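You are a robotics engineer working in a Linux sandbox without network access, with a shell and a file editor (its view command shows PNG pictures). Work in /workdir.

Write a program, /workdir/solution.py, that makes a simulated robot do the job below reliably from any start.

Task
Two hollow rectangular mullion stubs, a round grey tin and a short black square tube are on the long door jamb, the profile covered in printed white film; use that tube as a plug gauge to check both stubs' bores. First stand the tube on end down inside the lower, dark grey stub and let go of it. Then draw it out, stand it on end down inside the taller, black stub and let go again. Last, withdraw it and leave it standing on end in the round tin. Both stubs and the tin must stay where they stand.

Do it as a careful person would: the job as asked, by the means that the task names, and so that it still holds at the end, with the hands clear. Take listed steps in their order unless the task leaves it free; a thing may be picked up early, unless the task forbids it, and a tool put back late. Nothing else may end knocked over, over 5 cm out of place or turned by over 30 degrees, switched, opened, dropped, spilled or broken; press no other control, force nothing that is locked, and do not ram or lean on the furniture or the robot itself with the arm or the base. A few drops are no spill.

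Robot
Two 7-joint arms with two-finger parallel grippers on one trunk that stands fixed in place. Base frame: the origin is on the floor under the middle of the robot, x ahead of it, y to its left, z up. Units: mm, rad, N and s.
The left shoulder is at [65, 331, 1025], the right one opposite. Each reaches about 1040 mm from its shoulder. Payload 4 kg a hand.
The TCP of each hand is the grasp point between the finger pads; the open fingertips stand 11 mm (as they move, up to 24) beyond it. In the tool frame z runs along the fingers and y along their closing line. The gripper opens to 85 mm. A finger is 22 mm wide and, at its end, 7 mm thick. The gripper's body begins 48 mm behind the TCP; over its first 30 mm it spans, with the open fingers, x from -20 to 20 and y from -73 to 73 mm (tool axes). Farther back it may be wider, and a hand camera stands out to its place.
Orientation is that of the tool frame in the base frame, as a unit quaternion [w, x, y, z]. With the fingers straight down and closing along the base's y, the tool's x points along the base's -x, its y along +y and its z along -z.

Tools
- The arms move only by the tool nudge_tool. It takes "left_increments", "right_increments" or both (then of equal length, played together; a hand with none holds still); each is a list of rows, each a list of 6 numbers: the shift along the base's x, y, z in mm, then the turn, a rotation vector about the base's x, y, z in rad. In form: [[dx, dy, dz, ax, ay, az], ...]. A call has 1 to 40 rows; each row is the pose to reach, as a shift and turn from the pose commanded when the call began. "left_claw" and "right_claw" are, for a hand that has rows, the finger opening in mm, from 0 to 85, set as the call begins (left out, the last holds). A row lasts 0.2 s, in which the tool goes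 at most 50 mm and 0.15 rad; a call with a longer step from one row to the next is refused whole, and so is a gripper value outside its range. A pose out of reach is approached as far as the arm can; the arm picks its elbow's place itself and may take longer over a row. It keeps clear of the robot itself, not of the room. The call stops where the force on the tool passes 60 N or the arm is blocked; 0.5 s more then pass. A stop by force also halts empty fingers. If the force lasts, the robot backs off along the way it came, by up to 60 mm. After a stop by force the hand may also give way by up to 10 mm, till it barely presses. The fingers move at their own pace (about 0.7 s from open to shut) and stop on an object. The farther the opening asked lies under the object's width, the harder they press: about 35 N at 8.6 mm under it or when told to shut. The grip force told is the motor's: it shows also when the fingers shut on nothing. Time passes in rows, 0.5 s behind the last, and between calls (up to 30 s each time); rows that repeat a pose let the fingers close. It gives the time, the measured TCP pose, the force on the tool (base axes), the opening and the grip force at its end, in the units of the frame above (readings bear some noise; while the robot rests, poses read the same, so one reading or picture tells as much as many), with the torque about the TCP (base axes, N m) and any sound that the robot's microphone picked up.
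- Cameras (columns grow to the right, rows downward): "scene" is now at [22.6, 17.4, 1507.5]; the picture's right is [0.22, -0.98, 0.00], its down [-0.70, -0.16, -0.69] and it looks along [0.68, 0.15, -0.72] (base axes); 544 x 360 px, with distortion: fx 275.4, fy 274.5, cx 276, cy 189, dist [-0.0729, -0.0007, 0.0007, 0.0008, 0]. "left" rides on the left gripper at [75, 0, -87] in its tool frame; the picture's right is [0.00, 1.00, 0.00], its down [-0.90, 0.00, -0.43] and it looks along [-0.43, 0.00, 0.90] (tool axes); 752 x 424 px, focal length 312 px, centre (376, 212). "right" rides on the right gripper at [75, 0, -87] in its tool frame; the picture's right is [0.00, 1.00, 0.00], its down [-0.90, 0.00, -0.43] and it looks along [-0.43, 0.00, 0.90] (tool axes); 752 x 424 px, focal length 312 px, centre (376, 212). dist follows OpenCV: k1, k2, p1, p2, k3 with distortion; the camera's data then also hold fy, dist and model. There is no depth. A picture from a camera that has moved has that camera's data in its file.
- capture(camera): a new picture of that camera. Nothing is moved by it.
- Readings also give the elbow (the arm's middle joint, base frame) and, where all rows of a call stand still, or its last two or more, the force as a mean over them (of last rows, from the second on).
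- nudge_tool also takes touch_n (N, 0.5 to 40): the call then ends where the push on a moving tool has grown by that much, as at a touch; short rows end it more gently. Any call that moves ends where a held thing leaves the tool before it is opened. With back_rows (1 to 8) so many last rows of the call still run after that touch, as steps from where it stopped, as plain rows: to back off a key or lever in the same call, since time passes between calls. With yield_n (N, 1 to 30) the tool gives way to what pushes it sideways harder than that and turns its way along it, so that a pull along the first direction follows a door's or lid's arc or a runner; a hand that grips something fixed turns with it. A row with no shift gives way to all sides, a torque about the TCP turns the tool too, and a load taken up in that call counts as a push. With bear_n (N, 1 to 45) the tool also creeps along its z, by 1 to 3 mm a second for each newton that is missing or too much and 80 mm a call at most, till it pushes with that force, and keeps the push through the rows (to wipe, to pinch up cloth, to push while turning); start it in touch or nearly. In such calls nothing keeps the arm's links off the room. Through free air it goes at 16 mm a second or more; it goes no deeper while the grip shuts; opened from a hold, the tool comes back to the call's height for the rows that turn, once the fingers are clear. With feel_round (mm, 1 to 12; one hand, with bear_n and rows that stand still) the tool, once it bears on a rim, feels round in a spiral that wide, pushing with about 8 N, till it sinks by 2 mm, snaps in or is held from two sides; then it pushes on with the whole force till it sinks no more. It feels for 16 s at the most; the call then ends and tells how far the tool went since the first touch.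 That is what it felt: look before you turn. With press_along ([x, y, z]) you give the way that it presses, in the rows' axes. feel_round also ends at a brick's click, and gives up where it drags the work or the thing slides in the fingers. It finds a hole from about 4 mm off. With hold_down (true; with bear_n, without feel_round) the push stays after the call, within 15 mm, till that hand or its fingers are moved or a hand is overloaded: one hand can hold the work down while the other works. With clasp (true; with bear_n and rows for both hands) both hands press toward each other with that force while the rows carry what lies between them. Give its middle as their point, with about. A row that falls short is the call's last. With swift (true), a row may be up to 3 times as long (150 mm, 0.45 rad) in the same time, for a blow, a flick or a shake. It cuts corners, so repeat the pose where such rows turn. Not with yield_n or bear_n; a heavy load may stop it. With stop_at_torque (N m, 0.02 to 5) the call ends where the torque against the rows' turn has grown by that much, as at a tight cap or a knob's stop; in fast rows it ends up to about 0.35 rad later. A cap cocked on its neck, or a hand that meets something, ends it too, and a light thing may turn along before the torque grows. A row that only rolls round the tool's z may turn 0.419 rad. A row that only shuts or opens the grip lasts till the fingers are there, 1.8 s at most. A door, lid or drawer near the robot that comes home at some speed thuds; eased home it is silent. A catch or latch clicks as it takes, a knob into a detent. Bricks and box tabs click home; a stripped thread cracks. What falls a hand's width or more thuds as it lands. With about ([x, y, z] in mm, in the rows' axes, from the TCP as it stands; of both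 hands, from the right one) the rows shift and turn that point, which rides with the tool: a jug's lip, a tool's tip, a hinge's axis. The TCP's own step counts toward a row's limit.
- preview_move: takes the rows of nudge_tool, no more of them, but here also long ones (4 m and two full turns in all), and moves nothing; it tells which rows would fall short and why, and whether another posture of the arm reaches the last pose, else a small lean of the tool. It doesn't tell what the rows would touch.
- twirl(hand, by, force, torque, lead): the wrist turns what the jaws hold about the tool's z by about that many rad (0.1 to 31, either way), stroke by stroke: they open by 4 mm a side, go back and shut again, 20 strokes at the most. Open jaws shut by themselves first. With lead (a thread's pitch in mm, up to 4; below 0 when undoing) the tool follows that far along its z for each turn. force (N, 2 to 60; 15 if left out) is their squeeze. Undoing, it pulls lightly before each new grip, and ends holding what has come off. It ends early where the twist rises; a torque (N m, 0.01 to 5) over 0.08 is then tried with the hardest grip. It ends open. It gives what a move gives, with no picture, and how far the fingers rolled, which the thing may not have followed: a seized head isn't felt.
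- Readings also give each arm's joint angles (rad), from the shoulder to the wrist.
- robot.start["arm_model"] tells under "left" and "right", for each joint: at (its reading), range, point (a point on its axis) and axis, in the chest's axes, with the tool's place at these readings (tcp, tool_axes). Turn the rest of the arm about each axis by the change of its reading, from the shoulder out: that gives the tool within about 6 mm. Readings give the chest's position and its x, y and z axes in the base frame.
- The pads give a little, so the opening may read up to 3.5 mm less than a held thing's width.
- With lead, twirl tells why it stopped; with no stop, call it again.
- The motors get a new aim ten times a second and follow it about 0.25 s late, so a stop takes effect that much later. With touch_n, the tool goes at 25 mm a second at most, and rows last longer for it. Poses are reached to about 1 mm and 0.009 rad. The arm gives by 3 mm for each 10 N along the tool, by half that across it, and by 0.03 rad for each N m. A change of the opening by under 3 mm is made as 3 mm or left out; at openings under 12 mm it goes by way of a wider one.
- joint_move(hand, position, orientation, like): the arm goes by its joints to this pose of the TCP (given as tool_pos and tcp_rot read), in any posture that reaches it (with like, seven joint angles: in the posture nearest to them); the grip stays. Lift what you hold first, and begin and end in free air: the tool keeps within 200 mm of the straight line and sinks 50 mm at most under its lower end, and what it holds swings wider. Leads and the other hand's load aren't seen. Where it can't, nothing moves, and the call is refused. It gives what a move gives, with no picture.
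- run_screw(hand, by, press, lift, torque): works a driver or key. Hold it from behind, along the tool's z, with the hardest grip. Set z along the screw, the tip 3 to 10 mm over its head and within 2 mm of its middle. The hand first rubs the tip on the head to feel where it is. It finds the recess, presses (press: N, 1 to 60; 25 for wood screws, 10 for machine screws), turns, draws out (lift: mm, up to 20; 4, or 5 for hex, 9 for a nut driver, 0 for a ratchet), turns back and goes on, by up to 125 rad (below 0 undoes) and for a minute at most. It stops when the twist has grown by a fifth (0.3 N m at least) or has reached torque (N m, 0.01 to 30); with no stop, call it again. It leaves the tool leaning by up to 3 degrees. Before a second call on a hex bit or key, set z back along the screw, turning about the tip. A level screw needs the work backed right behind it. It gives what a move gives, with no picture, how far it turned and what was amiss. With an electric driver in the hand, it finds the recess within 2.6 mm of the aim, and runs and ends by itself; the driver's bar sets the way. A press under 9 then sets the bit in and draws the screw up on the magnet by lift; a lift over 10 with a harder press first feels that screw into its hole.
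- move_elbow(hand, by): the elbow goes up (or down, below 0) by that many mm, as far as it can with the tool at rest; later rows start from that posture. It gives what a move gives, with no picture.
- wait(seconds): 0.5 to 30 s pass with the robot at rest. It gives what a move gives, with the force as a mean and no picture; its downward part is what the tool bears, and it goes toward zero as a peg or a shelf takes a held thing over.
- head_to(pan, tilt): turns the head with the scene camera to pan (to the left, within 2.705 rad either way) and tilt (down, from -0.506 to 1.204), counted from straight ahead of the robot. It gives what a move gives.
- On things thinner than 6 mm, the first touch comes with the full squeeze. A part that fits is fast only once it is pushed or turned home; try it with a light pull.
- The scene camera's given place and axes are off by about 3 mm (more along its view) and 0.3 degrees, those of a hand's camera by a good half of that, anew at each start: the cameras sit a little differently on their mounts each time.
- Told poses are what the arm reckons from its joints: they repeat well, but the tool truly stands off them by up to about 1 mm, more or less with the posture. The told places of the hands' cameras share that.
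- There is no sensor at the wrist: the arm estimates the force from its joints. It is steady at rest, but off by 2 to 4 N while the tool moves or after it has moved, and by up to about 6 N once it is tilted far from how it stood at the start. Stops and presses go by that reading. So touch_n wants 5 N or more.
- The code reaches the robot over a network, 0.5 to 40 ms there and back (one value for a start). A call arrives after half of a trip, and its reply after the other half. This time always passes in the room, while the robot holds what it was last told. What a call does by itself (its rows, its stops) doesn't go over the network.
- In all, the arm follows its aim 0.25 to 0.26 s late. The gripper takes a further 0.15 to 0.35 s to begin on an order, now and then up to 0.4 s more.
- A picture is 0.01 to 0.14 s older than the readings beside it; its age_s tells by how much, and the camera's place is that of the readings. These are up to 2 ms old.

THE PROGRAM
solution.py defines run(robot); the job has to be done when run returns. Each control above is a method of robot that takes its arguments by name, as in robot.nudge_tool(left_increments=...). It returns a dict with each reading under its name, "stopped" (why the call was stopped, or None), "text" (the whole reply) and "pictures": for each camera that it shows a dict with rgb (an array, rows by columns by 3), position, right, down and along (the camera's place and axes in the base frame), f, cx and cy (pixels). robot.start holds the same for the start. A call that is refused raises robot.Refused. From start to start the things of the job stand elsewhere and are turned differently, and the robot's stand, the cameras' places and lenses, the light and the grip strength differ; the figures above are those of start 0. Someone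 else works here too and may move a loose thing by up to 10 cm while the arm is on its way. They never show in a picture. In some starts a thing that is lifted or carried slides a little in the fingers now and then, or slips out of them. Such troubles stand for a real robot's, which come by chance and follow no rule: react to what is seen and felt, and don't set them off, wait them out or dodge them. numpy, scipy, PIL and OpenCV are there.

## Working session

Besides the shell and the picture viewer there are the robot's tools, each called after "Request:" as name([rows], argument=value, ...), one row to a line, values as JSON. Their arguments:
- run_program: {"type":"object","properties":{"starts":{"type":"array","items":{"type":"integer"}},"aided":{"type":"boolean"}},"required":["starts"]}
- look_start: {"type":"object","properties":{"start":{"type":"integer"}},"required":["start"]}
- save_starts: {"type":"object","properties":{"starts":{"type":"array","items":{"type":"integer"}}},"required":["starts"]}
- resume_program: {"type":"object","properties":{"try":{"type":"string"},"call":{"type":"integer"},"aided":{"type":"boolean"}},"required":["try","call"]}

Start 0 reads:
time: 0.0
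left_tool_pos: [362.4, 404.0, 1170.2]
left_tcp_rot: [0.001, 0.001, 1.0, -0.001]
left_wrist_force: [0.0, 0.0, 0.0]
left_torque: [0.0, 0.0, 0.0]
left_gripper_width: 85.0
left_grasp_force: 0.1
left_joint angles: [1.293, 0.234, 1.92, 1.494, -0.225, 1.724, -2.539]
left_elbow: [101.9, 234.9, 1433.0]
right_tool_pos: [371.7, 58.8, 1170.6]
right_tcp_rot: [0.0, 0.0, 1.0, 0.001]
right_wrist_force: [0.0, 0.0, 0.0]
right_torque: [0.0, 0.0, 0.0]
right_gripper_width: 85.0
right_grasp_force: 0.1
right_joint angles: [0.932, 0.478, 0.084, 0.831, -0.04, 1.833, 2.274]
right_elbow: [179.9, -177.9, 1398.0]
chest position: [-0.1, 0.0, 1024.8]
chest axes: [[1.0, 0.0, 0.0], [0.0, 1.0, 0.0], [0.0, 0.0, 1.0]]
head pan, tilt: [0.218, 0.803]
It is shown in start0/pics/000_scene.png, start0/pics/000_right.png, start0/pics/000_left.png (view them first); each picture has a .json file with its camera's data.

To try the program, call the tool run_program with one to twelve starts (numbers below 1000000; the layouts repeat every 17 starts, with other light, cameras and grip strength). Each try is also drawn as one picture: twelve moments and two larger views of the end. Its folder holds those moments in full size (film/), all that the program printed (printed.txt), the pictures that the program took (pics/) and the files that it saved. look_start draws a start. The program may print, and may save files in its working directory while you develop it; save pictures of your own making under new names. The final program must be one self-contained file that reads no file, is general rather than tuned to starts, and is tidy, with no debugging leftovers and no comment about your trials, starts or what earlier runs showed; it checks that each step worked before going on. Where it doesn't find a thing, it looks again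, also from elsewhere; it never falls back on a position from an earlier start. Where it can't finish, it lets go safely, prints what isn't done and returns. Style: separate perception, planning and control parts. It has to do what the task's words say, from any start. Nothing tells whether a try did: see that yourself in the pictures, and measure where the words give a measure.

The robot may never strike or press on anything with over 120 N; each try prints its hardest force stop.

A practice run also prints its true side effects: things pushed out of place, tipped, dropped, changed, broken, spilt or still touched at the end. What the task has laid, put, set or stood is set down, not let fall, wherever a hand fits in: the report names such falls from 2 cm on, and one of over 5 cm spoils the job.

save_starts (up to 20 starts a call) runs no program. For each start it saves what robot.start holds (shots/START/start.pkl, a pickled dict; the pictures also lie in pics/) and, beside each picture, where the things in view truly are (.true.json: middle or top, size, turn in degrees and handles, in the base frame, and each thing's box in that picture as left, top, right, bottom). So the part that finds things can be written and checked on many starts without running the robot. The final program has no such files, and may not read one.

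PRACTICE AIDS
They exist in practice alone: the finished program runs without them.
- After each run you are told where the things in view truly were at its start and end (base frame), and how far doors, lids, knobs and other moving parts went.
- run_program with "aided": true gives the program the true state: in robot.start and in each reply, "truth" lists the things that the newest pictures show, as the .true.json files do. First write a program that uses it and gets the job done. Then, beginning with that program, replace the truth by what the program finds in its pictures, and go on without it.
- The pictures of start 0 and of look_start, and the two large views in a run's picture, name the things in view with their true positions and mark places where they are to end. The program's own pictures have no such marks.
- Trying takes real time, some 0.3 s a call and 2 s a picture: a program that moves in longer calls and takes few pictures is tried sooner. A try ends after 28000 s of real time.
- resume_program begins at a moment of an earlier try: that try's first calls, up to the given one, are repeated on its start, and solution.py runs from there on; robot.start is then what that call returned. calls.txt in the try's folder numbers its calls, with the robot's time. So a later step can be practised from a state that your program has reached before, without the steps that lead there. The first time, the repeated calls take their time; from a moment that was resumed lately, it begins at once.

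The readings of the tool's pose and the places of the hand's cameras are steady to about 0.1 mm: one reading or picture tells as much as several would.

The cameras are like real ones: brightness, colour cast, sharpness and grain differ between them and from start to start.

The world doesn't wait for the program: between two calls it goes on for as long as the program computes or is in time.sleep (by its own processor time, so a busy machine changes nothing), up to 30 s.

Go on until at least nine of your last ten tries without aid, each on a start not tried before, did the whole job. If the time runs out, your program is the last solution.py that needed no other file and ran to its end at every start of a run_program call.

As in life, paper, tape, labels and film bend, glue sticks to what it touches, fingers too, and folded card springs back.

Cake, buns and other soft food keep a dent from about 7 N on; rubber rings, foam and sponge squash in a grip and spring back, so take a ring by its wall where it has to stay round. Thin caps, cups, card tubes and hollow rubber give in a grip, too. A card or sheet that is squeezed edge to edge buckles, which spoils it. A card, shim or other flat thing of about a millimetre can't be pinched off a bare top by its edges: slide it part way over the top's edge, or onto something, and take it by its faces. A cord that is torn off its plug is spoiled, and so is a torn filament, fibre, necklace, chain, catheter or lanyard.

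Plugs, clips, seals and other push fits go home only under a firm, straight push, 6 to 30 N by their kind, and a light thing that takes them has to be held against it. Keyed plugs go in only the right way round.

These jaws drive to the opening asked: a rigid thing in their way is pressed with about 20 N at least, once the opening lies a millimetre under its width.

```bash
cd /workdir && ls -laR . | head -50 && for f in start0/pics/*.json; do echo $f; cat $f; echo; done; nproc; python3 -c "import cv2, scipy, numpy; print(cv2.__version__, scipy.__version__, numpy.__version__)"
```

```text
.:
total 16
drwxr-xr-x  4 agent agent 4096 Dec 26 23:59 .
drwxr-xr-x 22 root  root  4096 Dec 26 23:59 ..
drwxr-xr-x  2 agent agent 4096 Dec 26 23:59 pics
drwxr-xr-x  3 agent agent 4096 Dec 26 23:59 start0

./pics:
total 8
drwxr-xr-x 2 agent agent 4096 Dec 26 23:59 .
drwxr-xr-x 4 agent agent 4096 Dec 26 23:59 ..

./start0:
total 12
drwxr-xr-x 3 agent agent 4096 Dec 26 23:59 .
drwxr-xr-x 4 agent agent 4096 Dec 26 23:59 ..
drwxr-xr-x 2 agent agent 4096 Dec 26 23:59 pics

./start0/pics:
total 1200
drwxr-xr-x 2 agent agent   4096 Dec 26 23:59 .
drwxr-xr-x 3 agent agent   4096 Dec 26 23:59 ..
-rw-r--r-- 1 agent agent    195 Jan  1  1970 000_left.json
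-rw-r--r-- 1 agent agent 439637 Jan  1  1970 000_left.png
-rw-r--r-- 1 agent agent    191 Jan  1  1970 000_right.json
-rw-r--r-- 1 agent agent 465933 Jan  1  1970 000_right.png
-rw-r--r-- 1 agent agent    270 Jan  1  1970 000_scene.json
-rw-r--r-- 1 agent agent 297107 Jan  1  1970 000_scene.png
start0/pics/000_left.json
{"position": [287.3, 404.2, 1256.6], "right": [0.0017, 1.0, -0.0019], "down": [0.9018, -0.0007, 0.4322], "along": [0.4322, -0.0025, -0.9018], "f": 312.3, "cx": 376.0, "cy": 212.0, "age_s": 0.119}
start0/pics/000_right.json
{"position": [296.6, 59.2, 1258.9], "right": [-0.0005, 1.0, 0.002], "down": [0.9021, -0.0005, 0.4315], "along": [0.4315, 0.002, -0.9021], "f": 312.3, "cx": 376.0, "cy": 212.0, "age_s": 0.117}
start0/pics/000_scene.json
{"position": [22.6, 17.4, 1507.5], "right": [0.2159, -0.9764, 0.0], "down": [-0.702, -0.1552, -0.695], "along": [0.6786, 0.1501, -0.719], "f": 275.4, "cx": 276.0, "cy": 189.0, "fy": 274.5, "dist": [-0.0729, -0.0007, 0.0007, 0.0008, 0], "model": "radial", "age_s": 0.125}
2
4.12.0 1.16.1 2.3.5
```

View /workdir/start0/pics/000_scene.png

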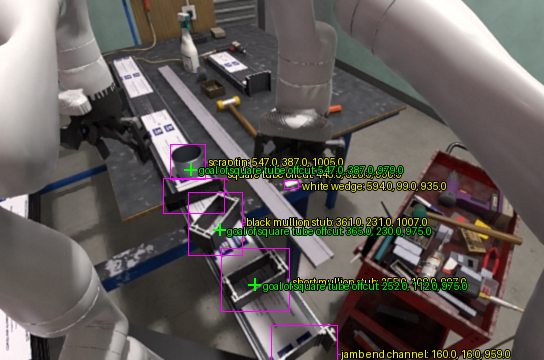

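View /workdir/start0/pics/000_right.png

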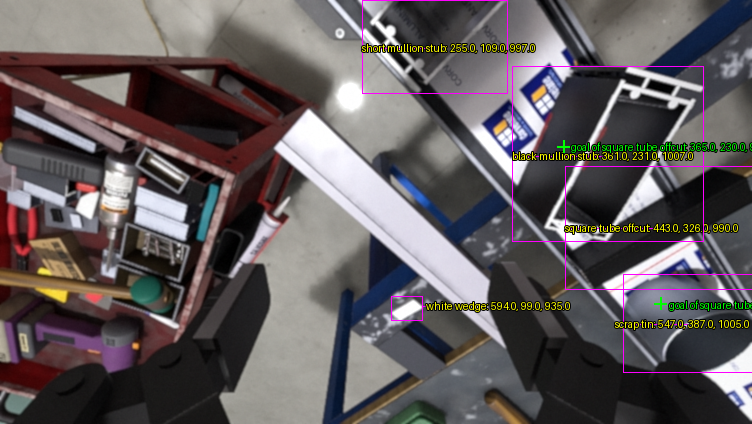

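View /workdir/start0/pics/000_left.png

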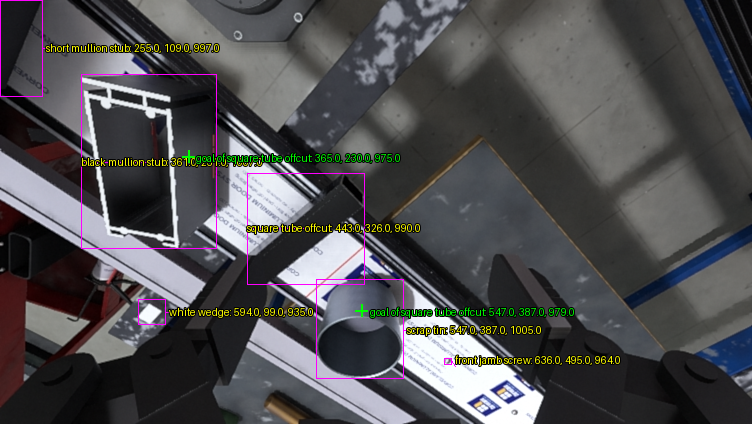

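Request:
save_starts(starts=[0,1,2,3,4,5,6,7,8,9,10,11,12,13,14,15,16])

```text
shots/0: start.pkl, pics/000_scene.true.json, pics/000_right.true.json, pics/000_left.true.json
shots/1: start.pkl, pics/000_scene.true.json, pics/000_right.true.json, pics/000_left.true.json
shots/2: start.pkl, pics/000_scene.true.json, pics/000_right.true.json, pics/000_left.true.json
shots/3: start.pkl, pics/000_scene.true.json, pics/000_right.true.json, pics/000_left.true.json
shots/4: start.pkl, pics/000_scene.true.json, pics/000_right.true.json, pics/000_left.true.json
shots/5: start.pkl, pics/000_scene.true.json, pics/000_right.true.json, pics/000_left.true.json
shots/6: start.pkl, pics/000_scene.true.json, pics/000_right.true.json, pics/000_left.true.json
shots/7: start.pkl, pics/000_scene.true.json, pics/000_right.true.json, pics/000_left.true.json
shots/8: start.pkl, pics/000_scene.true.json, pics/000_right.true.json, pics/000_left.true.json
shots/9: start.pkl, pics/000_scene.true.json, pics/000_right.true.json, pics/000_left.true.json
shots/10: start.pkl, pics/000_scene.true.json, pics/000_right.true.json, pics/000_left.true.json
shots/11: start.pkl, pics/000_scene.true.json, pics/000_right.true.json, pics/000_left.true.json
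shots/12: start.pkl, pics/000_scene.true.json, pics/000_right.true.json, pics/000_left.true.json
shots/13: start.pkl, pics/000_scene.true.json, pics/000_right.true.json, pics/000_left.true.json
shots/14: start.pkl, pics/000_scene.true.json, pics/000_right.true.json, pics/000_left.true.json
shots/15: start.pkl, pics/000_scene.true.json, pics/000_right.true.json, pics/000_left.true.json
shots/16: start.pkl, pics/000_scene.true.json, pics/000_right.true.json, pics/000_left.true.json
```

```bash
cd /workdir && ls -R shots/0; for f in shots/0/pics/*.true.json; do echo $f; cat $f; echo; done; python3 -c "
import pickle
d=pickle.load(open('shots/0/start.pkl','rb'))
for k,v in d.items():
    if k=='pictures':
        for c,p in v.items(): print(c,{a:(b if a!='rgb' else b.shape) for a,b in p.items()})
    else: print(k,repr(v))
"
```

```text
shots/0:
pics
start.pkl

shots/0/pics:
000_left.json
000_left.png
000_left.true.json
000_right.json
000_right.png
000_right.true.json
000_scene.json
000_scene.png
000_scene.true.json
shots/0/pics/000_left.true.json
{"time_s": 0.0, "things": [{"name": "square tube offcut", "centre": [443.0, 326.0, 990.0], "size": [30.0, 150.0, 30.0], "yaw": 40.0, "tilt": 0, "foot_top_z": [975.0, 1005.0], "box": [247, 173, 364, 284]}, {"name": "short mullion stub bore", "top": [252.0, 112.0, 975.0], "size": [94.0, 48.0], "yaw": -44.0}, {"name": "black mullion stub bore", "top": [365.0, 230.0, 975.0], "size": [94.0, 48.0], "yaw": 167.0}, {"name": "scrap tin", "top": [547.0, 387.0, 979.0], "size": [56.0, 56.0], "yaw": 136.0}, {"name": "short mullion stub", "centre": [255.0, 109.0, 997.0], "size": [116.0, 54.0, 45.0], "yaw": -44.0, "tilt": 0, "foot_top_z": [975.0, 1020.0], "box": [0, 0, 42, 96]}, {"name": "black mullion stub", "centre": [361.0, 231.0, 1007.0], "size":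 [116.0, 54.0, 65.0], "yaw": 167.0, "tilt": 0, "foot_top_z": [975.0, 1040.0], "box": [81, 74, 216, 248]}, {"name": "scrap tin", "centre": [547.0, 387.0, 1005.0], "size": [86.0, 84.0, 60.0], "yaw": 136.0, "tilt": 0, "foot_top_z": [975.0, 1035.0], "box": [316, 279, 403, 378]}, {"name": "jamb end channel", "centre": [160.0, 16.0, 959.0], "moves": "slides", "axis": [-0.71, -0.71, 0.0], "now": 7.0, "shut_open": [0.0, 20.0]}, {"name": "white wedge", "centre": [594.0, 99.0, 935.0], "size": [40.0, 18.0, 10.0], "yaw": -45.0, "tilt": 0, "foot_top_z": [930.0, 940.0], "box": [138, 299, 165, 324]}, {"name": "front jamb screw", "centre": [636.0, 495.0, 964.0], "size": [9.0, 9.0, 28.0], "yaw": -45.0, "tilt": 0, "foot_top_z": [950.0, 979.0], "box": [444, 358, 451, 364]}]}
shots/0/pics/000_right.true.json
{"time_s": 0.0, "things": [{"name": "square tube offcut", "centre": [443.0, 326.0, 990.0], "size": [30.0, 150.0, 30.0], "yaw": 40.0, "tilt": 0, "foot_top_z": [975.0, 1005.0], "box": [565, 166, 752, 289]}, {"name": "short mullion stub bore", "top": [252.0, 112.0, 975.0], "size": [94.0, 48.0], "yaw": -44.0}, {"name": "black mullion stub bore", "top": [365.0, 230.0, 975.0], "size": [94.0, 48.0], "yaw": 167.0}, {"name": "scrap tin", "top": [547.0, 387.0, 979.0], "size": [56.0, 56.0], "yaw": 136.0}, {"name": "short mullion stub", "centre": [255.0, 109.0, 997.0], "size": [116.0, 54.0, 45.0], "yaw": -44.0, "tilt": 0, "foot_top_z": [975.0, 1020.0], "box": [362, 0, 507, 93]}, {"name": "black mullion stub", "centre": [361.0, 231.0, 1007.0], "size": [116.0, 54.0, 65.0], "yaw": 167.0, "tilt": 0, "foot_top_z": [975.0, 1040.0], "box": [512, 66, 703, 241]}, {"name": "scrap tin", "centre": [547.0, 387.0, 1005.0], "size": [86.0, 84.0, 60.0], "yaw": 136.0, "tilt": 0, "foot_top_z": [975.0, 1035.0], "box":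 [623, 274, 752, 372]}, {"name": "jamb end channel", "centre": [160.0, 16.0, 959.0], "moves": "slides", "axis": [-0.71, -0.71, 0.0], "now": 7.0, "shut_open": [0.0, 20.0]}, {"name": "white wedge", "centre": [594.0, 99.0, 935.0], "size": [40.0, 18.0, 10.0], "yaw": -45.0, "tilt": 0, "foot_top_z": [930.0, 940.0], "box": [391, 296, 422, 320]}, {"name": "front jamb screw", "centre": [636.0, 495.0, 964.0], "size": [9.0, 9.0, 28.0], "yaw": -45.0, "tilt": 0, "foot_top_z": [950.0, 979.0]}]}
shots/0/pics/000_scene.true.json
{"time_s": 0.0, "things": [{"name": "square tube offcut", "centre": [443.0, 326.0, 990.0], "size": [30.0, 150.0, 30.0], "yaw": 40.0, "tilt": 0, "foot_top_z": [975.0, 1005.0], "box": [163, 178, 224, 213]}, {"name": "short mullion stub bore", "top": [252.0, 112.0, 975.0], "size": [94.0, 48.0], "yaw": -44.0}, {"name": "black mullion stub bore", "top": [365.0, 230.0, 975.0], "size": [94.0, 48.0], "yaw": 167.0}, {"name": "scrap tin", "top": [547.0, 387.0, 979.0], "size": [56.0, 56.0], "yaw": 136.0}, {"name": "short mullion stub", "centre": [255.0, 109.0, 997.0], "size": [116.0, 54.0, 45.0], "yaw": -44.0, "tilt": 0, "foot_top_z": [975.0, 1020.0], "box": [221, 248, 289, 311]}, {"name": "black mullion stub", "centre": [361.0, 231.0, 1007.0], "size": [116.0, 54.0, 65.0], "yaw": 167.0, "tilt": 0, "foot_top_z": [975.0, 1040.0], "box": [188, 192, 242, 255]}, {"name": "scrap tin", "centre": [547.0, 387.0, 1005.0], "size": [86.0, 84.0, 60.0], "yaw": 136.0, "tilt": 0, "foot_top_z": [975.0, 1035.0], "box": [170, 144, 205, 179]}, {"name": "jamb end channel", "centre": [160.0, 16.0, 959.0], "moves": "slides", "axis": [-0.71, -0.71, 0.0], "now": 7.0, "shut_open": [0.0, 20.0], "box": [271, 325, 337, 388]}, {"name": "white wedge", "centre": [594.0, 99.0, 935.0], "size": [40.0, 18.0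, 10.0], "yaw": -45.0, "tilt": 0, "foot_top_z": [930.0, 940.0], "box": [284, 180, 298, 188]}, {"name": "front jamb screw", "centre": [636.0, 495.0, 964.0], "size": [9.0, 9.0, 28.0], "yaw": -45.0, "tilt": 0, "foot_top_z": [950.0, 979.0]}]}
stopped None
text 'time: 0.0\nleft_tool_pos: [362.4, 404.0, 1170.2]\nleft_tcp_rot: [0.001, 0.001, 1.0, -0.001]\nleft_wrist_force: [0.0, 0.0, 0.0]\nleft_torque: [0.0, 0.0, 0.0]\nleft_gripper_width: 85.0\nleft_grasp_force: 0.1\nleft_joint angles: [1.293, 0.234, 1.92, 1.494, -0.225, 1.724, -2.539]\nleft_elbow: [101.9, 234.9, 1433.0]\nright_tool_pos: [371.7, 58.8, 1170.6]\nright_tcp_rot: [0.0, 0.0, 1.0, 0.001]\nright_wrist_force: [0.0, 0.0, 0.0]\nright_torque: [0.0, 0.0, 0.0]\nright_gripper_width: 85.0\nright_grasp_force: 0.1\nright_joint angles: [0.932, 0.478, 0.084, 0.831, -0.04, 1.833, 2.274]\nright_elbow: [179.9, -177.9, 1398.0]\nchest position: [-0.1, 0.0, 1024.8]\nchest axes: [[1.0, 0.0, 0.0], [0.0, 1.0, 0.0], [0.0, 0.0, 1.0]]\nhead pan, tilt: [0.218, 0.803]'
time 0.0
left_tool_pos [362.4, 404.0, 1170.2]
left_tcp_rot [0.001, 0.001, 1.0, -0.001]
left_wrist_force [0.0, 0.0, 0.0]
left_torque [0.0, 0.0, 0.0]
left_gripper_width 85.0
left_grasp_force 0.1
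left_joint angles [1.293, 0.234, 1.92, 1.494, -0.225, 1.724, -2.539]
left_elbow [101.9, 234.9, 1433.0]
right_tool_pos [371.7, 58.8, 1170.6]
right_tcp_rot [0.0, 0.0, 1.0, 0.001]
right_wrist_force [0.0, 0.0, 0.0]
right_torque [0.0, 0.0, 0.0]
right_gripper_width 85.0
right_grasp_force 0.1
right_joint angles [0.932, 0.478, 0.084, 0.831, -0.04, 1.833, 2.274]
right_elbow [179.9, -177.9, 1398.0]
chest position [-0.1, 0.0, 1024.8]
chest axes [[1.0, 0.0, 0.0], [0.0, 1.0, 0.0], [0.0, 0.0, 1.0]]
head pan, tilt [0.218, 0.803]
scene {'position': array([  22.6,   17.4, 1507.5]), 'right': array([ 0.2159, -0.9764,  0.    ]), 'down': array([-0.702 , -0.1552, -0.695 ]), 'along': array([ 0.6786,  0.1501, -0.719 ]), 'f': 275.4, 'cx': 276.0, 'cy': 189.0, 'fy': 274.5, 'dist': array([-0.0729, -0.0007,  0.0007,  0.0008,  0.    ]), 'model': 'radial', 'age_s': 0.125, 'rgb': (360, 544, 3)}
right {'position': array([ 296.6,   59.2, 1258.9]), 'right': array([-5.e-04,  1.e+00,  2.e-03]), 'down': array([ 9.021e-01, -5.000e-04,  4.315e-01]), 'along': array([ 0.4315,  0.002 , -0.9021]), 'f': 312.3, 'cx': 376.0, 'cy': 212.0, 'age_s': 0.117, 'rgb': (424, 752, 3)}
left {'position': array([ 287.3,  404.2, 1256.6]), 'right': array([ 0.0017,  1.    , -0.0019]), 'down': array([ 9.018e-01, -7.000e-04,  4.322e-01]), 'along': array([ 0.4322, -0.0025, -0.9018]), 'f': 312.3, 'cx': 376.0, 'cy': 212.0, 'age_s': 0.119, 'rgb': (424, 752, 3)}
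arm_model {'left': {'at': [1.29381, 0.23353, 1.91969, 1.49383, -0.22427, 1.72508, -2.5398], 'range': [[-3.05433, 3.05433], [-2.19911, 2.19911], [-3.05433, 3.05433], [0.03491, 2.53073], [-3.05433, 3.05433], [-2.04204, 2.04204], [-3.05433, 3.05433]], 'point': [[60.0, 330.0, -128.4], [65.2, 331.5, 0.0], [84.6, 286.4, 204.7], [101.6, 234.6, 408.0], [275.3, 345.9, 438.6], [361.7, 404.9, 454.9], [362.1, 404.4, 287.5]], 'axis': [[0.0, 0.0, -1.0], [0.9619, 0.2734, 0.0], [0.0633, -0.2225, 0.9729], [-0.5789, 0.7859, 0.2174], [0.8154, 0.5581, 0.1537], [-0.5645, 0.8254, -0.0025], [0.0014, -0.002, -1.0]], 'slides': [False, False, False, False, False, False, False], 'tcp': [362.3, 404.1, 145.4], 'tool_axes': [[-1.0, 0.002, -0.0014], [0.002, 1.0, -0.002], [0.0014, -0.002, -1.0]]}, 'right': {'at': [0.93131, 0.47787, 0.0843, 0.83095, -0.04084, 1.83225, 2.27469], 'range': [[-3.05433, 3.05433], [-2.19911, 2.19911], [-3.05433, 3.05433], [0.03491, 2.53073], [-3.05433, 3.05433], [-2.04204, 2.04204], [-3.05433, 3.05433]], 'point': [[60.0, -330.0, -128.4], [64.3, -333.2, 0.0], [127.2, -259.4, 186.8], [180.1, -177.6, 373.4], [305.5, -20.0, 427.4], [371.6, 58.1, 455.0], [371.6, 58.5, 287.5]], 'axis': [[0.0, 0.0, 1.0], [-0.8024, 0.5968, 0.0], [-0.2745, -0.369, -0.888], [-0.7549, 0.6547, -0.0387], [-0.6249, -0.736, -0.2603], [-0.7624, 0.6471, 0.0008], [-0.0006, -0.0019, 1.0]], 'slides': [False, False, False, False, False, False, False], 'tcp': [371.7, 58.8, 145.5], 'tool_axes': [[-1.0, -0.0002, -0.0006], [-0.0002, 1.0, 0.0019], [0.0006, 0.0019, -1.0]]}}
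```

```bash
cd /workdir && cat > tab.py <<'E'
import json,pickle,sys,glob
for s in sorted(int(x.split('/')[1]) for x in glob.glob('shots/*')):
    d=pickle.load(open(f'shots/{s}/start.pkl','rb'))
    T={}
    for c in('left','right','scene'):
        for t in json.load(open(f'shots/{s}/pics/000_{c}.true.json'))['things']:
            k=t['name']+('_top' if 'top' in t else '')
            T.setdefault(k,t)
    print('---',s,'L',d['left_tool_pos'],d['left_tcp_rot'],'R',d['right_tool_pos'],d['right_tcp_rot'],'head',d['head pan, tilt'], d['pictures']['scene']['position'], d['chest position'])
    for k,t in T.items():
        if 'screw' in k or 'wedge' in k: continue
        print('   ',k,t.get('centre',t.get('top')),t.get('size'),t.get('yaw'),t.get('tilt'),t.get('foot_top_z'),t.get('axis',''))
E
python3 tab.py
```

```text
--- 0 L [362.4, 404.0, 1170.2] [0.001, 0.001, 1.0, -0.001] R [371.7, 58.8, 1170.6] [0.0, 0.0, 1.0, 0.001] head [0.218, 0.803] [  22.6   17.4 1507.5] [-0.1, 0.0, 1024.8]
    square tube offcut [443.0, 326.0, 990.0] [30.0, 150.0, 30.0] 40.0 0 [975.0, 1005.0] 
    short mullion stub bore_top [252.0, 112.0, 975.0] [94.0, 48.0] -44.0 None None 
    black mullion stub bore_top [365.0, 230.0, 975.0] [94.0, 48.0] 167.0 None None 
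    scrap tin_top [547.0, 387.0, 979.0] [56.0, 56.0] 136.0 None None 
    short mullion stub [255.0, 109.0, 997.0] [116.0, 54.0, 45.0] -44.0 0 [975.0, 1020.0] 
    black mullion stub [361.0, 231.0, 1007.0] [116.0, 54.0, 65.0] 167.0 0 [975.0, 1040.0] 
    scrap tin [547.0, 387.0, 1005.0] [86.0, 84.0, 60.0] 136.0 0 [975.0, 1035.0] 
    jamb end channel [160.0, 16.0, 959.0] None None None None [-0.71, -0.71, 0.0]
--- 1 L [342.8, 421.5, 1170.8] [0.001, 0.0, 1.0, 0.0] R [376.0, 21.8, 1194.8] [0.0, 0.0, 1.0, 0.0] head [0.71, 0.948] [-8.0000e-01  4.7600e+01  1.4963e+03] [-0.1, 0.0, 1024.7]
    square tube offcut [439.0, 313.0, 990.0] [30.0, 150.0, 30.0] -169.0 0 [975.0, 1005.0] 
    short mullion stub bore_top [252.0, 112.0, 975.0] [94.0, 48.0] -44.0 None None 
    black mullion stub bore_top [336.0, 184.0, 975.0] [94.0, 48.0] -100.0 None None 
    scrap tin_top [546.0, 399.0, 979.0] [56.0, 56.0] 60.0 None None 
    short mullion stub [255.0, 109.0, 997.0] [116.0, 54.0, 45.0] -44.0 0 [975.0, 1020.0] 
    black mullion stub [336.0, 180.0, 1007.0] [116.0, 54.0, 65.0] -100.0 0 [975.0, 1040.0] 
    scrap tin [546.0, 399.0, 1005.0] [86.0, 84.0, 60.0] 60.0 0 [975.0, 1035.0] 
    jamb end channel [160.0, 16.0, 959.0] None None None None [-0.71, -0.71, 0.0]
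    black head profile [260.0, 794.0, 952.0] [126.0, 1950.0, 45.0] -45.0 0 [930.0, 975.0] 
--- 2 L [316.1, 442.1, 1218.7] [0.0, -0.001, 1.0, 0.0] R [368.7, 72.3, 1169.8] [-0.001, 0.0, 1.0, 0.0] head [0.606, 0.768] [  11.5   46.8 1510.2] [0.0, -0.0, 1024.9]
    square tube offcut [509.0, 368.0, 990.0] [30.0, 150.0, 30.0] 45.0 0 [975.0, 1005.0] 
    short mullion stub bore_top [287.0, 147.0, 975.0] [94.0, 48.0] -44.0 None None 
    black mullion stub bore_top [358.0, 226.0, 975.0] [94.0, 48.0] 117.0 None None 
    scrap tin_top [582.0, 424.0, 979.0] [56.0, 56.0] -51.0 None None 
    short mullion stub [290.0, 144.0, 997.0] [116.0, 54.0, 45.0] -44.0 0 [975.0, 1020.0] 
    black mullion stub [356.0, 230.0, 1007.0] [116.0, 54.0, 65.0] 117.0 0 [975.0, 1040.0] 
    jamb end channel [196.0, 51.0, 959.0] None None None None [-0.71, -0.71, 0.0]
    scrap tin [582.0, 424.0, 1005.0] [86.0, 84.0, 60.0] -51.0 0 [975.0, 1035.0] 
--- 3 L [273.5, 370.4, 1228.5] [0.0, -0.001, 1.0, 0.001] R [457.9, 38.5, 1170.3] [-0.001, -0.001, 1.0, 0.001] head [0.525, 0.77] [  14.9   41.2 1510.1] [0.0, -0.1, 1024.8]
    square tube offcut [544.0, 322.0, 990.0] [30.0, 150.0, 30.0] -92.0 0 [975.0, 1005.0] 
    short mullion stub bore_top [322.0, 112.0, 975.0] [94.0, 48.0] -44.0 None None 
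    black mullion stub bore_top [429.0, 207.0, 975.0] [94.0, 48.0] -123.0 None None 
    scrap tin_top [650.0, 439.0, 979.0] [56.0, 56.0] -45.0 None None 
    short mullion stub [325.0, 109.0, 997.0] [116.0, 54.0, 45.0] -44.0 0 [975.0, 1020.0] 
    black mullion stub [427.0, 204.0, 1007.0] [116.0, 54.0, 65.0] -123.0 0 [975.0, 1040.0] 
    jamb end channel [231.0, 16.0, 959.0] None None None None [-0.71, -0.71, 0.0]
    short black offcut [535.0, -203.0, 812.0] [22.0, 36.0, 50.0] 61.0 0 [787.0, 837.0] 
    teal tapping block [569.0, -193.0, 813.0] [100.0, 12.0, 52.0] -25.0 0 [787.0, 839.0] 
    scrap tin [650.0, 439.0, 1005.0] [86.0, 84.0, 60.0] -45.0 0 [975.0, 1035.0] 
--- 4 L [351.3, 414.3, 1169.7] [0.0, 0.0, 1.0, 0.0] R [372.8, 54.4, 1170.0] [0.0, 0.001, 1.0, 0.001] head [0.485, 0.862] [  12.6   36.2 1502.8] [-0.1, -0.0, 1024.8]
    square tube offcut [471.0, 282.0, 990.0] [30.0, 150.0, 30.0] 5.0 0 [975.0, 1005.0] 
    short mullion stub bore_top [252.0, 41.0, 975.0] [94.0, 48.0] -44.0 None None 
    black mullion stub bore_top [365.0, 129.0, 975.0] [94.0, 48.0] -123.0 None None 
    scrap tin_top [553.0, 382.0, 979.0] [56.0, 56.0] 137.0 None None 
    black mullion stub [363.0, 125.0, 1007.0] [116.0, 54.0, 65.0] -123.0 0 [975.0, 1040.0] 
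    short mullion stub [255.0, 38.0, 997.0] [116.0, 54.0, 45.0] -44.0 0 [975.0, 1020.0] 
    scrap tin [553.0, 382.0, 1005.0] [86.0, 84.0, 60.0] 137.0 0 [975.0, 1035.0] 
    jamb end channel [160.0, -55.0, 959.0] None None None None [-0.71, -0.71, 0.0]
    black head profile [260.0, 723.0, 952.0] [126.0, 1950.0, 45.0] -45.0 0 [930.0, 975.0] 
    door jamb profile [718.0, 507.0, 952.0] [126.0, 1600.0, 45.0] -45.0 0 [930.0, 975.0] 
--- 5 L [355.0, 411.4, 1169.8] [0.0, 0.0, 1.0, 0.0] R [375.4, 13.2, 1223.1] [0.0, -0.001, 1.0, 0.001] head [0.562, 0.946] [   5.7   38.9 1496.4] [-0.0, -0.1, 1024.9]
    square tube offcut [472.0, 274.0, 990.0] [30.0, 150.0, 30.0] 20.0 0 [975.0, 1005.0] 
    short mullion stub bore_top [287.0, 76.0, 975.0] [94.0, 48.0] -44.0 None None 
    black mullion stub bore_top [371.0, 150.0, 975.0] [94.0, 48.0] 16.0 None None 
    scrap tin_top [581.0, 377.0, 979.0] [56.0, 56.0] -124.0 None None 
    short mullion stub [290.0, 73.0, 997.0] [116.0, 54.0, 45.0] -44.0 0 [975.0, 1020.0] 
    black mullion stub [375.0, 151.0, 1007.0] [116.0, 54.0, 65.0] 16.0 0 [975.0, 1040.0] 
    scrap tin [581.0, 377.0, 1005.0] [86.0, 84.0, 60.0] -124.0 0 [975.0, 1035.0] 
    jamb end channel [196.0, -20.0, 959.0] None None None None [-0.71, -0.71, 0.0]
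    black head profile [295.0, 758.0, 952.0] [126.0, 1950.0, 45.0] -45.0 0 [930.0, 975.0] 
--- 6 L [309.6, 446.6, 1170.2] [0.001, 0.0, 1.0, 0.0] R [456.2, 53.9, 1170.2] [0.0, 0.001, 1.0, 0.0] head [0.452, 0.859] [  13.9   33.9 1503. ] [0.1, 0.1, 1024.9]
    square tube offcut [509.0, 297.0, 990.0] [30.0, 150.0, 30.0] 45.0 0 [975.0, 1005.0] 
    short mullion stub bore_top [287.0, 76.0, 975.0] [94.0, 48.0] -44.0 None None 
    black mullion stub bore_top [386.0, 180.0, 975.0] [94.0, 48.0] -45.0 None None 
    scrap tin_top [615.0, 403.0, 979.0] [56.0, 56.0] -45.0 None None 
    black mullion stub [389.0, 177.0, 1007.0] [116.0, 54.0, 65.0] -45.0 0 [975.0, 1040.0] 
    short mullion stub [290.0, 73.0, 997.0] [116.0, 54.0, 45.0] -44.0 0 [975.0, 1020.0] 
    jamb end channel [196.0, -20.0, 959.0] None None None None [-0.71, -0.71, 0.0]
    scrap tin [615.0, 403.0, 1005.0] [86.0, 84.0, 60.0] -45.0 0 [975.0, 1035.0] 
    black head profile [295.0, 758.0, 952.0] [126.0, 1950.0, 45.0] -45.0 0 [930.0, 975.0] 
--- 7 L [344.9, 419.5, 1170.1] [0.0, 0.0, 1.0, 0.0] R [455.4, 60.9, 1170.0] [0.001, -0.002, 1.0, 0.0] head [0.122, 0.885] [  19.7    9.2 1500.9] [-0.1, 0.2, 1024.7]
    square tube offcut [527.0, 304.0, 990.0] [30.0, 150.0, 30.0] -93.0 0 [975.0, 1005.0] 
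    short mullion stub bore_top [322.0, 112.0, 975.0] [94.0, 48.0] -44.0 None None 
    black mullion stub bore_top [378.0, 190.0, 975.0] [94.0, 48.0] -38.0 None None 
    scrap tin_top [604.0, 428.0, 979.0] [56.0, 56.0] 137.0 None None 
    black mullion stub [381.0, 188.0, 1007.0] [116.0, 54.0, 65.0] -38.0 0 [975.0, 1040.0] 
    short mullion stub [325.0, 109.0, 997.0] [116.0, 54.0, 45.0] -44.0 0 [975.0, 1020.0] 
    jamb end channel [231.0, 16.0, 959.0] None None None None [-0.71, -0.71, 0.0]
    scrap tin [604.0, 428.0, 1005.0] [86.0, 84.0, 60.0] 137.0 0 [975.0, 1035.0] 
    black head profile [330.0, 794.0, 952.0] [126.0, 1950.0, 45.0] -45.0 0 [930.0, 975.0] 
--- 8 L [348.2, 417.3, 1198.3] [0.0, 0.0, 1.0, 0.0] R [371.6, 57.7, 1170.0] [0.0, 0.0, 1.0, 0.0] head [0.332, 0.906] [  15.1   24.5 1499.3] [-0.1, 0.1, 1024.9]
    square tube offcut [544.0, 333.0, 990.0] [30.0, 150.0, 30.0] 45.0 0 [975.0, 1005.0] 
    short mullion stub bore_top [322.0, 112.0, 975.0] [94.0, 48.0] -44.0 None None 
    black mullion stub bore_top [446.0, 227.0, 975.0] [94.0, 48.0] -156.0 None None 
    scrap tin_top [620.0, 421.0, 979.0] [56.0, 56.0] -78.0 None None 
    short mullion stub [325.0, 109.0, 997.0] [116.0, 54.0, 45.0] -44.0 0 [975.0, 1020.0] 
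    black mullion stub [443.0, 225.0, 1007.0] [116.0, 54.0, 65.0] -156.0 0 [975.0, 1040.0] 
    jamb end channel [231.0, 16.0, 959.0] None None None None [-0.71, -0.71, 0.0]
    scrap tin [620.0, 421.0, 1005.0] [86.0, 84.0, 60.0] -78.0 0 [975.0, 1035.0] 
--- 9 L [364.3, 403.4, 1170.1] [0.0, 0.0, 1.0, 0.0] R [371.1, 61.9, 1170.2] [0.0, 0.0, 1.0, 0.0] head [0.222, 0.97] [  13.7   15.8 1494.7] [-0.1, -0.1, 1024.9]
    square tube offcut [544.0, 403.0, 990.0] [30.0, 150.0, 30.0] 45.0 0 [975.0, 1005.0] 
    short mullion stub bore_top [322.0, 182.0, 975.0] [94.0, 48.0] -44.0 None None 
    black mullion stub bore_top [456.0, 339.0, 975.0] [94.0, 48.0] 11.0 None None 
    scrap tin_top [646.0, 464.0, 979.0] [56.0, 56.0] -22.0 None None 
    black mullion stub [460.0, 340.0, 1007.0] [116.0, 54.0, 65.0] 11.0 0 [975.0, 1040.0] 
    short mullion stub [325.0, 180.0, 997.0] [116.0, 54.0, 45.0] -44.0 0 [975.0, 1020.0] 
    jamb end channel [231.0, 86.0, 959.0] None None None None [-0.71, -0.71, 0.0]
    scrap tin [646.0, 464.0, 1005.0] [86.0, 84.0, 60.0] -22.0 0 [975.0, 1035.0] 
    short black offcut [535.0, -133.0, 812.0] [22.0, 36.0, 50.0] 61.0 0 [787.0, 837.0] 
    teal tapping block [569.0, -123.0, 813.0] [100.0, 12.0, 52.0] -25.0 0 [787.0, 839.0] 
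--- 10 L [373.7, 394.9, 1169.9] [0.0, 0.0, 1.0, 0.0] R [459.7, 3.1, 1169.9] [0.0, 0.0, 1.0, 0.001] head [0.326, 0.74] [  22.9   26.7 1512.6] [0.1, 0.0, 1024.7]
    square tube offcut [544.0, 365.0, 990.0] [30.0, 150.0, 30.0] -53.0 0 [975.0, 1005.0] 
    short mullion stub bore_top [322.0, 112.0, 975.0] [94.0, 48.0] -44.0 None None 
    black mullion stub bore_top [422.0, 205.0, 975.0] [94.0, 48.0] -170.0 None None 
    scrap tin_top [640.0, 460.0, 979.0] [56.0, 56.0] -43.0 None None 
    short mullion stub [325.0, 109.0, 997.0] [116.0, 54.0, 45.0] -44.0 0 [975.0, 1020.0] 
    black mullion stub [418.0, 205.0, 1007.0] [116.0, 54.0, 65.0] -170.0 0 [975.0, 1040.0] 
    jamb end channel [231.0, 16.0, 959.0] None None None None [-0.71, -0.71, 0.0]
    scrap tin [640.0, 460.0, 1005.0] [86.0, 84.0, 60.0] -43.0 0 [975.0, 1035.0] 
    short black offcut [535.0, -203.0, 812.0] [22.0, 36.0, 50.0] 61.0 0 [787.0, 837.0] 
    teal tapping block [569.0, -193.0, 813.0] [100.0, 12.0, 52.0] -25.0 0 [787.0, 839.0] 
    driver bit [502.0, -243.0, 810.0] [50.0, 6.0, 6.0] 49.0 0 [807.0, 813.0] 
    tall white offcut [551.0, -253.0, 815.0] [30.0, 68.0, 56.0] -26.0 0 [787.0, 843.0] 
    small bit box [506.0, -247.0, 807.0] [34.0, 66.0, 40.0] -41.0 0 [787.0, 827.0] 
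--- 11 L [313.8, 443.6, 1195.5] [0.001, -0.001, 1.0, 0.0] R [375.7, 11.8, 1238.7] [0.001, 0.0, 1.0, 0.001] head [0.483, 0.85] [  13.2   36.2 1503.7] [0.0, 0.1, 1024.9]
    square tube offcut [568.0, 332.0, 990.0] [30.0, 150.0, 30.0] 42.0 0 [975.0, 1005.0] 
    short mullion stub bore_top [322.0, 112.0, 975.0] [94.0, 48.0] -44.0 None None 
    black mullion stub bore_top [456.0, 244.0, 975.0] [94.0, 48.0] 48.0 None None 
    scrap tin_top [614.0, 417.0, 979.0] [56.0, 56.0] -155.0 None None 
    short mullion stub [325.0, 109.0, 997.0] [116.0, 54.0, 45.0] -44.0 0 [975.0, 1020.0] 
    black mullion stub [459.0, 247.0, 1007.0] [116.0, 54.0, 65.0] 48.0 0 [975.0, 1040.0] 
    jamb end channel [231.0, 16.0, 959.0] None None None None [-0.71, -0.71, 0.0]
    scrap tin [614.0, 417.0, 1005.0] [86.0, 84.0, 60.0] -155.0 0 [975.0, 1035.0] 
    black head profile [331.0, 794.0, 952.0] [126.0, 1950.0, 45.0] -45.0 0 [930.0, 975.0] 
--- 12 L [355.9, 410.7, 1206.9] [0.001, 0.0, 1.0, 0.0] R [456.9, 51.6, 1169.7] [0.0, 0.001, 1.0, 0.0] head [0.565, 0.951] [   5.3   39.  1496.1] [-0.0, 0.2, 1024.9]
    square tube offcut [473.0, 237.0, 990.0] [30.0, 150.0, 30.0] 44.0 0 [975.0, 1005.0] 
    short mullion stub bore_top [252.0, 41.0, 975.0] [94.0, 48.0] -44.0 None None 
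    black mullion stub bore_top [336.0, 132.0, 975.0] [94.0, 48.0] 42.0 None None 
    scrap tin_top [559.0, 380.0, 979.0] [56.0, 56.0] -112.0 None None 
    black mullion stub [339.0, 135.0, 1007.0] [116.0, 54.0, 65.0] 42.0 0 [975.0, 1040.0] 
    short mullion stub [255.0, 38.0, 997.0] [116.0, 54.0, 45.0] -44.0 0 [975.0, 1020.0] 
    scrap tin [559.0, 380.0, 1005.0] [86.0, 84.0, 60.0] -112.0 0 [975.0, 1035.0] 
    jamb end channel [160.0, -55.0, 959.0] None None None None [-0.71, -0.71, 0.0]
    black head profile [260.0, 723.0, 952.0] [126.0, 1950.0, 45.0] -45.0 0 [930.0, 975.0] 
    sponge [841.0, 50.0, 946.0] None None None None 
--- 13 L [324.3, 479.2, 1206.2] [0.001, -0.002, 1.0, 0.0] R [368.6, 74.1, 1169.9] [-0.001, 0.0, 1.0, 0.001] head [0.22, 0.791] [  23.1   17.7 1508.4] [-0.1, 0.0, 1024.9]
    square tube offcut [533.0, 321.0, 990.0] [30.0, 150.0, 30.0] -152.0 0 [975.0, 1005.0] 
    short mullion stub bore_top [322.0, 112.0, 975.0] [94.0, 48.0] -44.0 None None 
    black mullion stub bore_top [417.0, 195.0, 975.0] [94.0, 48.0] -153.0 None None 
    scrap tin_top [586.0, 412.0, 979.0] [56.0, 56.0] 54.0 None None 
    short mullion stub [325.0, 109.0, 997.0] [116.0, 54.0, 45.0] -44.0 0 [975.0, 1020.0] 
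    black mullion stub [414.0, 193.0, 1007.0] [116.0, 54.0, 65.0] -153.0 0 [975.0, 1040.0] 
    jamb end channel [231.0, 16.0, 959.0] None None None None [-0.71, -0.71, 0.0]
    scrap tin [586.0, 412.0, 1005.0] [86.0, 84.0, 60.0] 54.0 0 [975.0, 1035.0] 
    black head profile [330.0, 794.0, 952.0] [126.0, 1950.0, 45.0] -45.0 0 [930.0, 975.0] 
--- 14 L [365.8, 402.9, 1170.0] [0.001, -0.002, 1.0, 0.001] R [369.6, 69.4, 1194.1] [0.0, 0.0, 1.0, 0.0] head [0.852, 0.803] [  -3.    60.5 1507.4] [0.2, 0.0, 1024.7]
    square tube offcut [505.0, 332.0, 990.0] [30.0, 150.0, 30.0] -43.0 0 [975.0, 1005.0] 
    short mullion stub bore_top [322.0, 112.0, 975.0] [94.0, 48.0] -44.0 None None 
    black mullion stub bore_top [421.0, 215.0, 975.0] [94.0, 48.0] -45.0 None None 
    scrap tin_top [623.0, 451.0, 979.0] [56.0, 56.0] -127.0 None None 
    short mullion stub [325.0, 109.0, 997.0] [116.0, 54.0, 45.0] -44.0 0 [975.0, 1020.0] 
    black mullion stub [424.0, 212.0, 1007.0] [116.0, 54.0, 65.0] -45.0 0 [975.0, 1040.0] 
    jamb end channel [231.0, 16.0, 959.0] None None None None [-0.71, -0.71, 0.0]
    scrap tin [623.0, 451.0, 1005.0] [86.0, 84.0, 60.0] -127.0 0 [975.0, 1035.0] 
    black head profile [330.0, 794.0, 952.0] [126.0, 1950.0, 45.0] -45.0 0 [930.0, 975.0] 
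--- 15 L [296.4, 455.9, 1194.8] [0.0, -0.003, 1.0, 0.001] R [371.7, 55.3, 1198.0] [0.001, -0.001, 1.0, 0.001] head [0.218, 0.997] [  12.2   15.2 1492.8] [-0.1, 0.1, 1024.9]
    square tube offcut [508.0, 336.0, 990.0] [30.0, 150.0, 30.0] 90.0 0 [975.0, 1005.0] 
    short mullion stub bore_top [287.0, 147.0, 975.0] [94.0, 48.0] -44.0 None None 
    black mullion stub bore_top [356.0, 236.0, 975.0] [94.0, 48.0] -56.0 None None 
    scrap tin_top [594.0, 480.0, 979.0] [56.0, 56.0] 97.0 None None 
    short mullion stub [290.0, 144.0, 997.0] [116.0, 54.0, 45.0] -44.0 0 [975.0, 1020.0] 
    black mullion stub [358.0, 233.0, 1007.0] [116.0, 54.0, 65.0] -56.0 0 [975.0, 1040.0] 
    jamb end channel [196.0, 51.0, 959.0] None None None None [-0.71, -0.71, 0.0]
    scrap tin [594.0, 480.0, 1005.0] [86.0, 84.0, 60.0] 97.0 0 [975.0, 1035.0] 
    black head profile [295.0, 829.0, 952.0] [126.0, 1950.0, 45.0] -45.0 0 [930.0, 975.0] 
--- 16 L [383.2, 495.0, 1169.5] [0.0, 0.0, 1.0, -0.001] R [373.0, 42.1, 1169.9] [-0.002, 0.0, 1.0, -0.001] head [0.082, 0.993] [  13.9    5.7 1493.1] [0.0, 0.0, 1024.9]
    square tube offcut [441.0, 284.0, 990.0] [30.0, 150.0, 30.0] -28.0 0 [975.0, 1005.0] 
    short mullion stub bore_top [252.0, 41.0, 975.0] [94.0, 48.0] -44.0 None None 
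    black mullion stub bore_top [376.0, 137.0, 975.0] [94.0, 48.0] -150.0 None None 
    scrap tin_top [579.0, 390.0, 979.0] [56.0, 56.0] -131.0 None None 
    black mullion stub [373.0, 135.0, 1007.0] [116.0, 54.0, 65.0] -150.0 0 [975.0, 1040.0] 
    short mullion stub [255.0, 38.0, 997.0] [116.0, 54.0, 45.0] -44.0 0 [975.0, 1020.0] 
    scrap tin [579.0, 390.0, 1005.0] [86.0, 84.0, 60.0] -131.0 0 [975.0, 1035.0] 
    jamb end channel [160.0, -55.0, 959.0] None None None None [-0.71, -0.71, 0.0]
    black head profile [260.0, 723.0, 952.0] [126.0, 1950.0, 45.0] -45.0 0 [930.0, 975.0] 
    door jamb profile [718.0, 506.0, 952.0] [126.0, 1600.0, 45.0] -45.0 0 [930.0, 975.0] 
```

```bash
cd /workdir && mkdir -p tmp && python3 -c "
import cv2,numpy as np
for c,w in(('scene',3),('left',2),('right',2)):
  for g,(a,b) in enumerate(((0,6),(6,12),(12,17))):
    ims=[cv2.imread(f'shots/{s}/pics/000_{c}.png') for s in range(a,b)]
    for i,m in enumerate(ims): cv2.putText(m,str(a+i),(5,25),0,0.9,(0,255,255),2)
    while len(ims)%w: ims.append(ims[0]*0)
    cv2.imwrite(f'tmp/{c}{g}.png',np.vstack([np.hstack(ims[i:i+w]) for i in range(0,len(ims),w)]))
"
```

```text
(no output)
```

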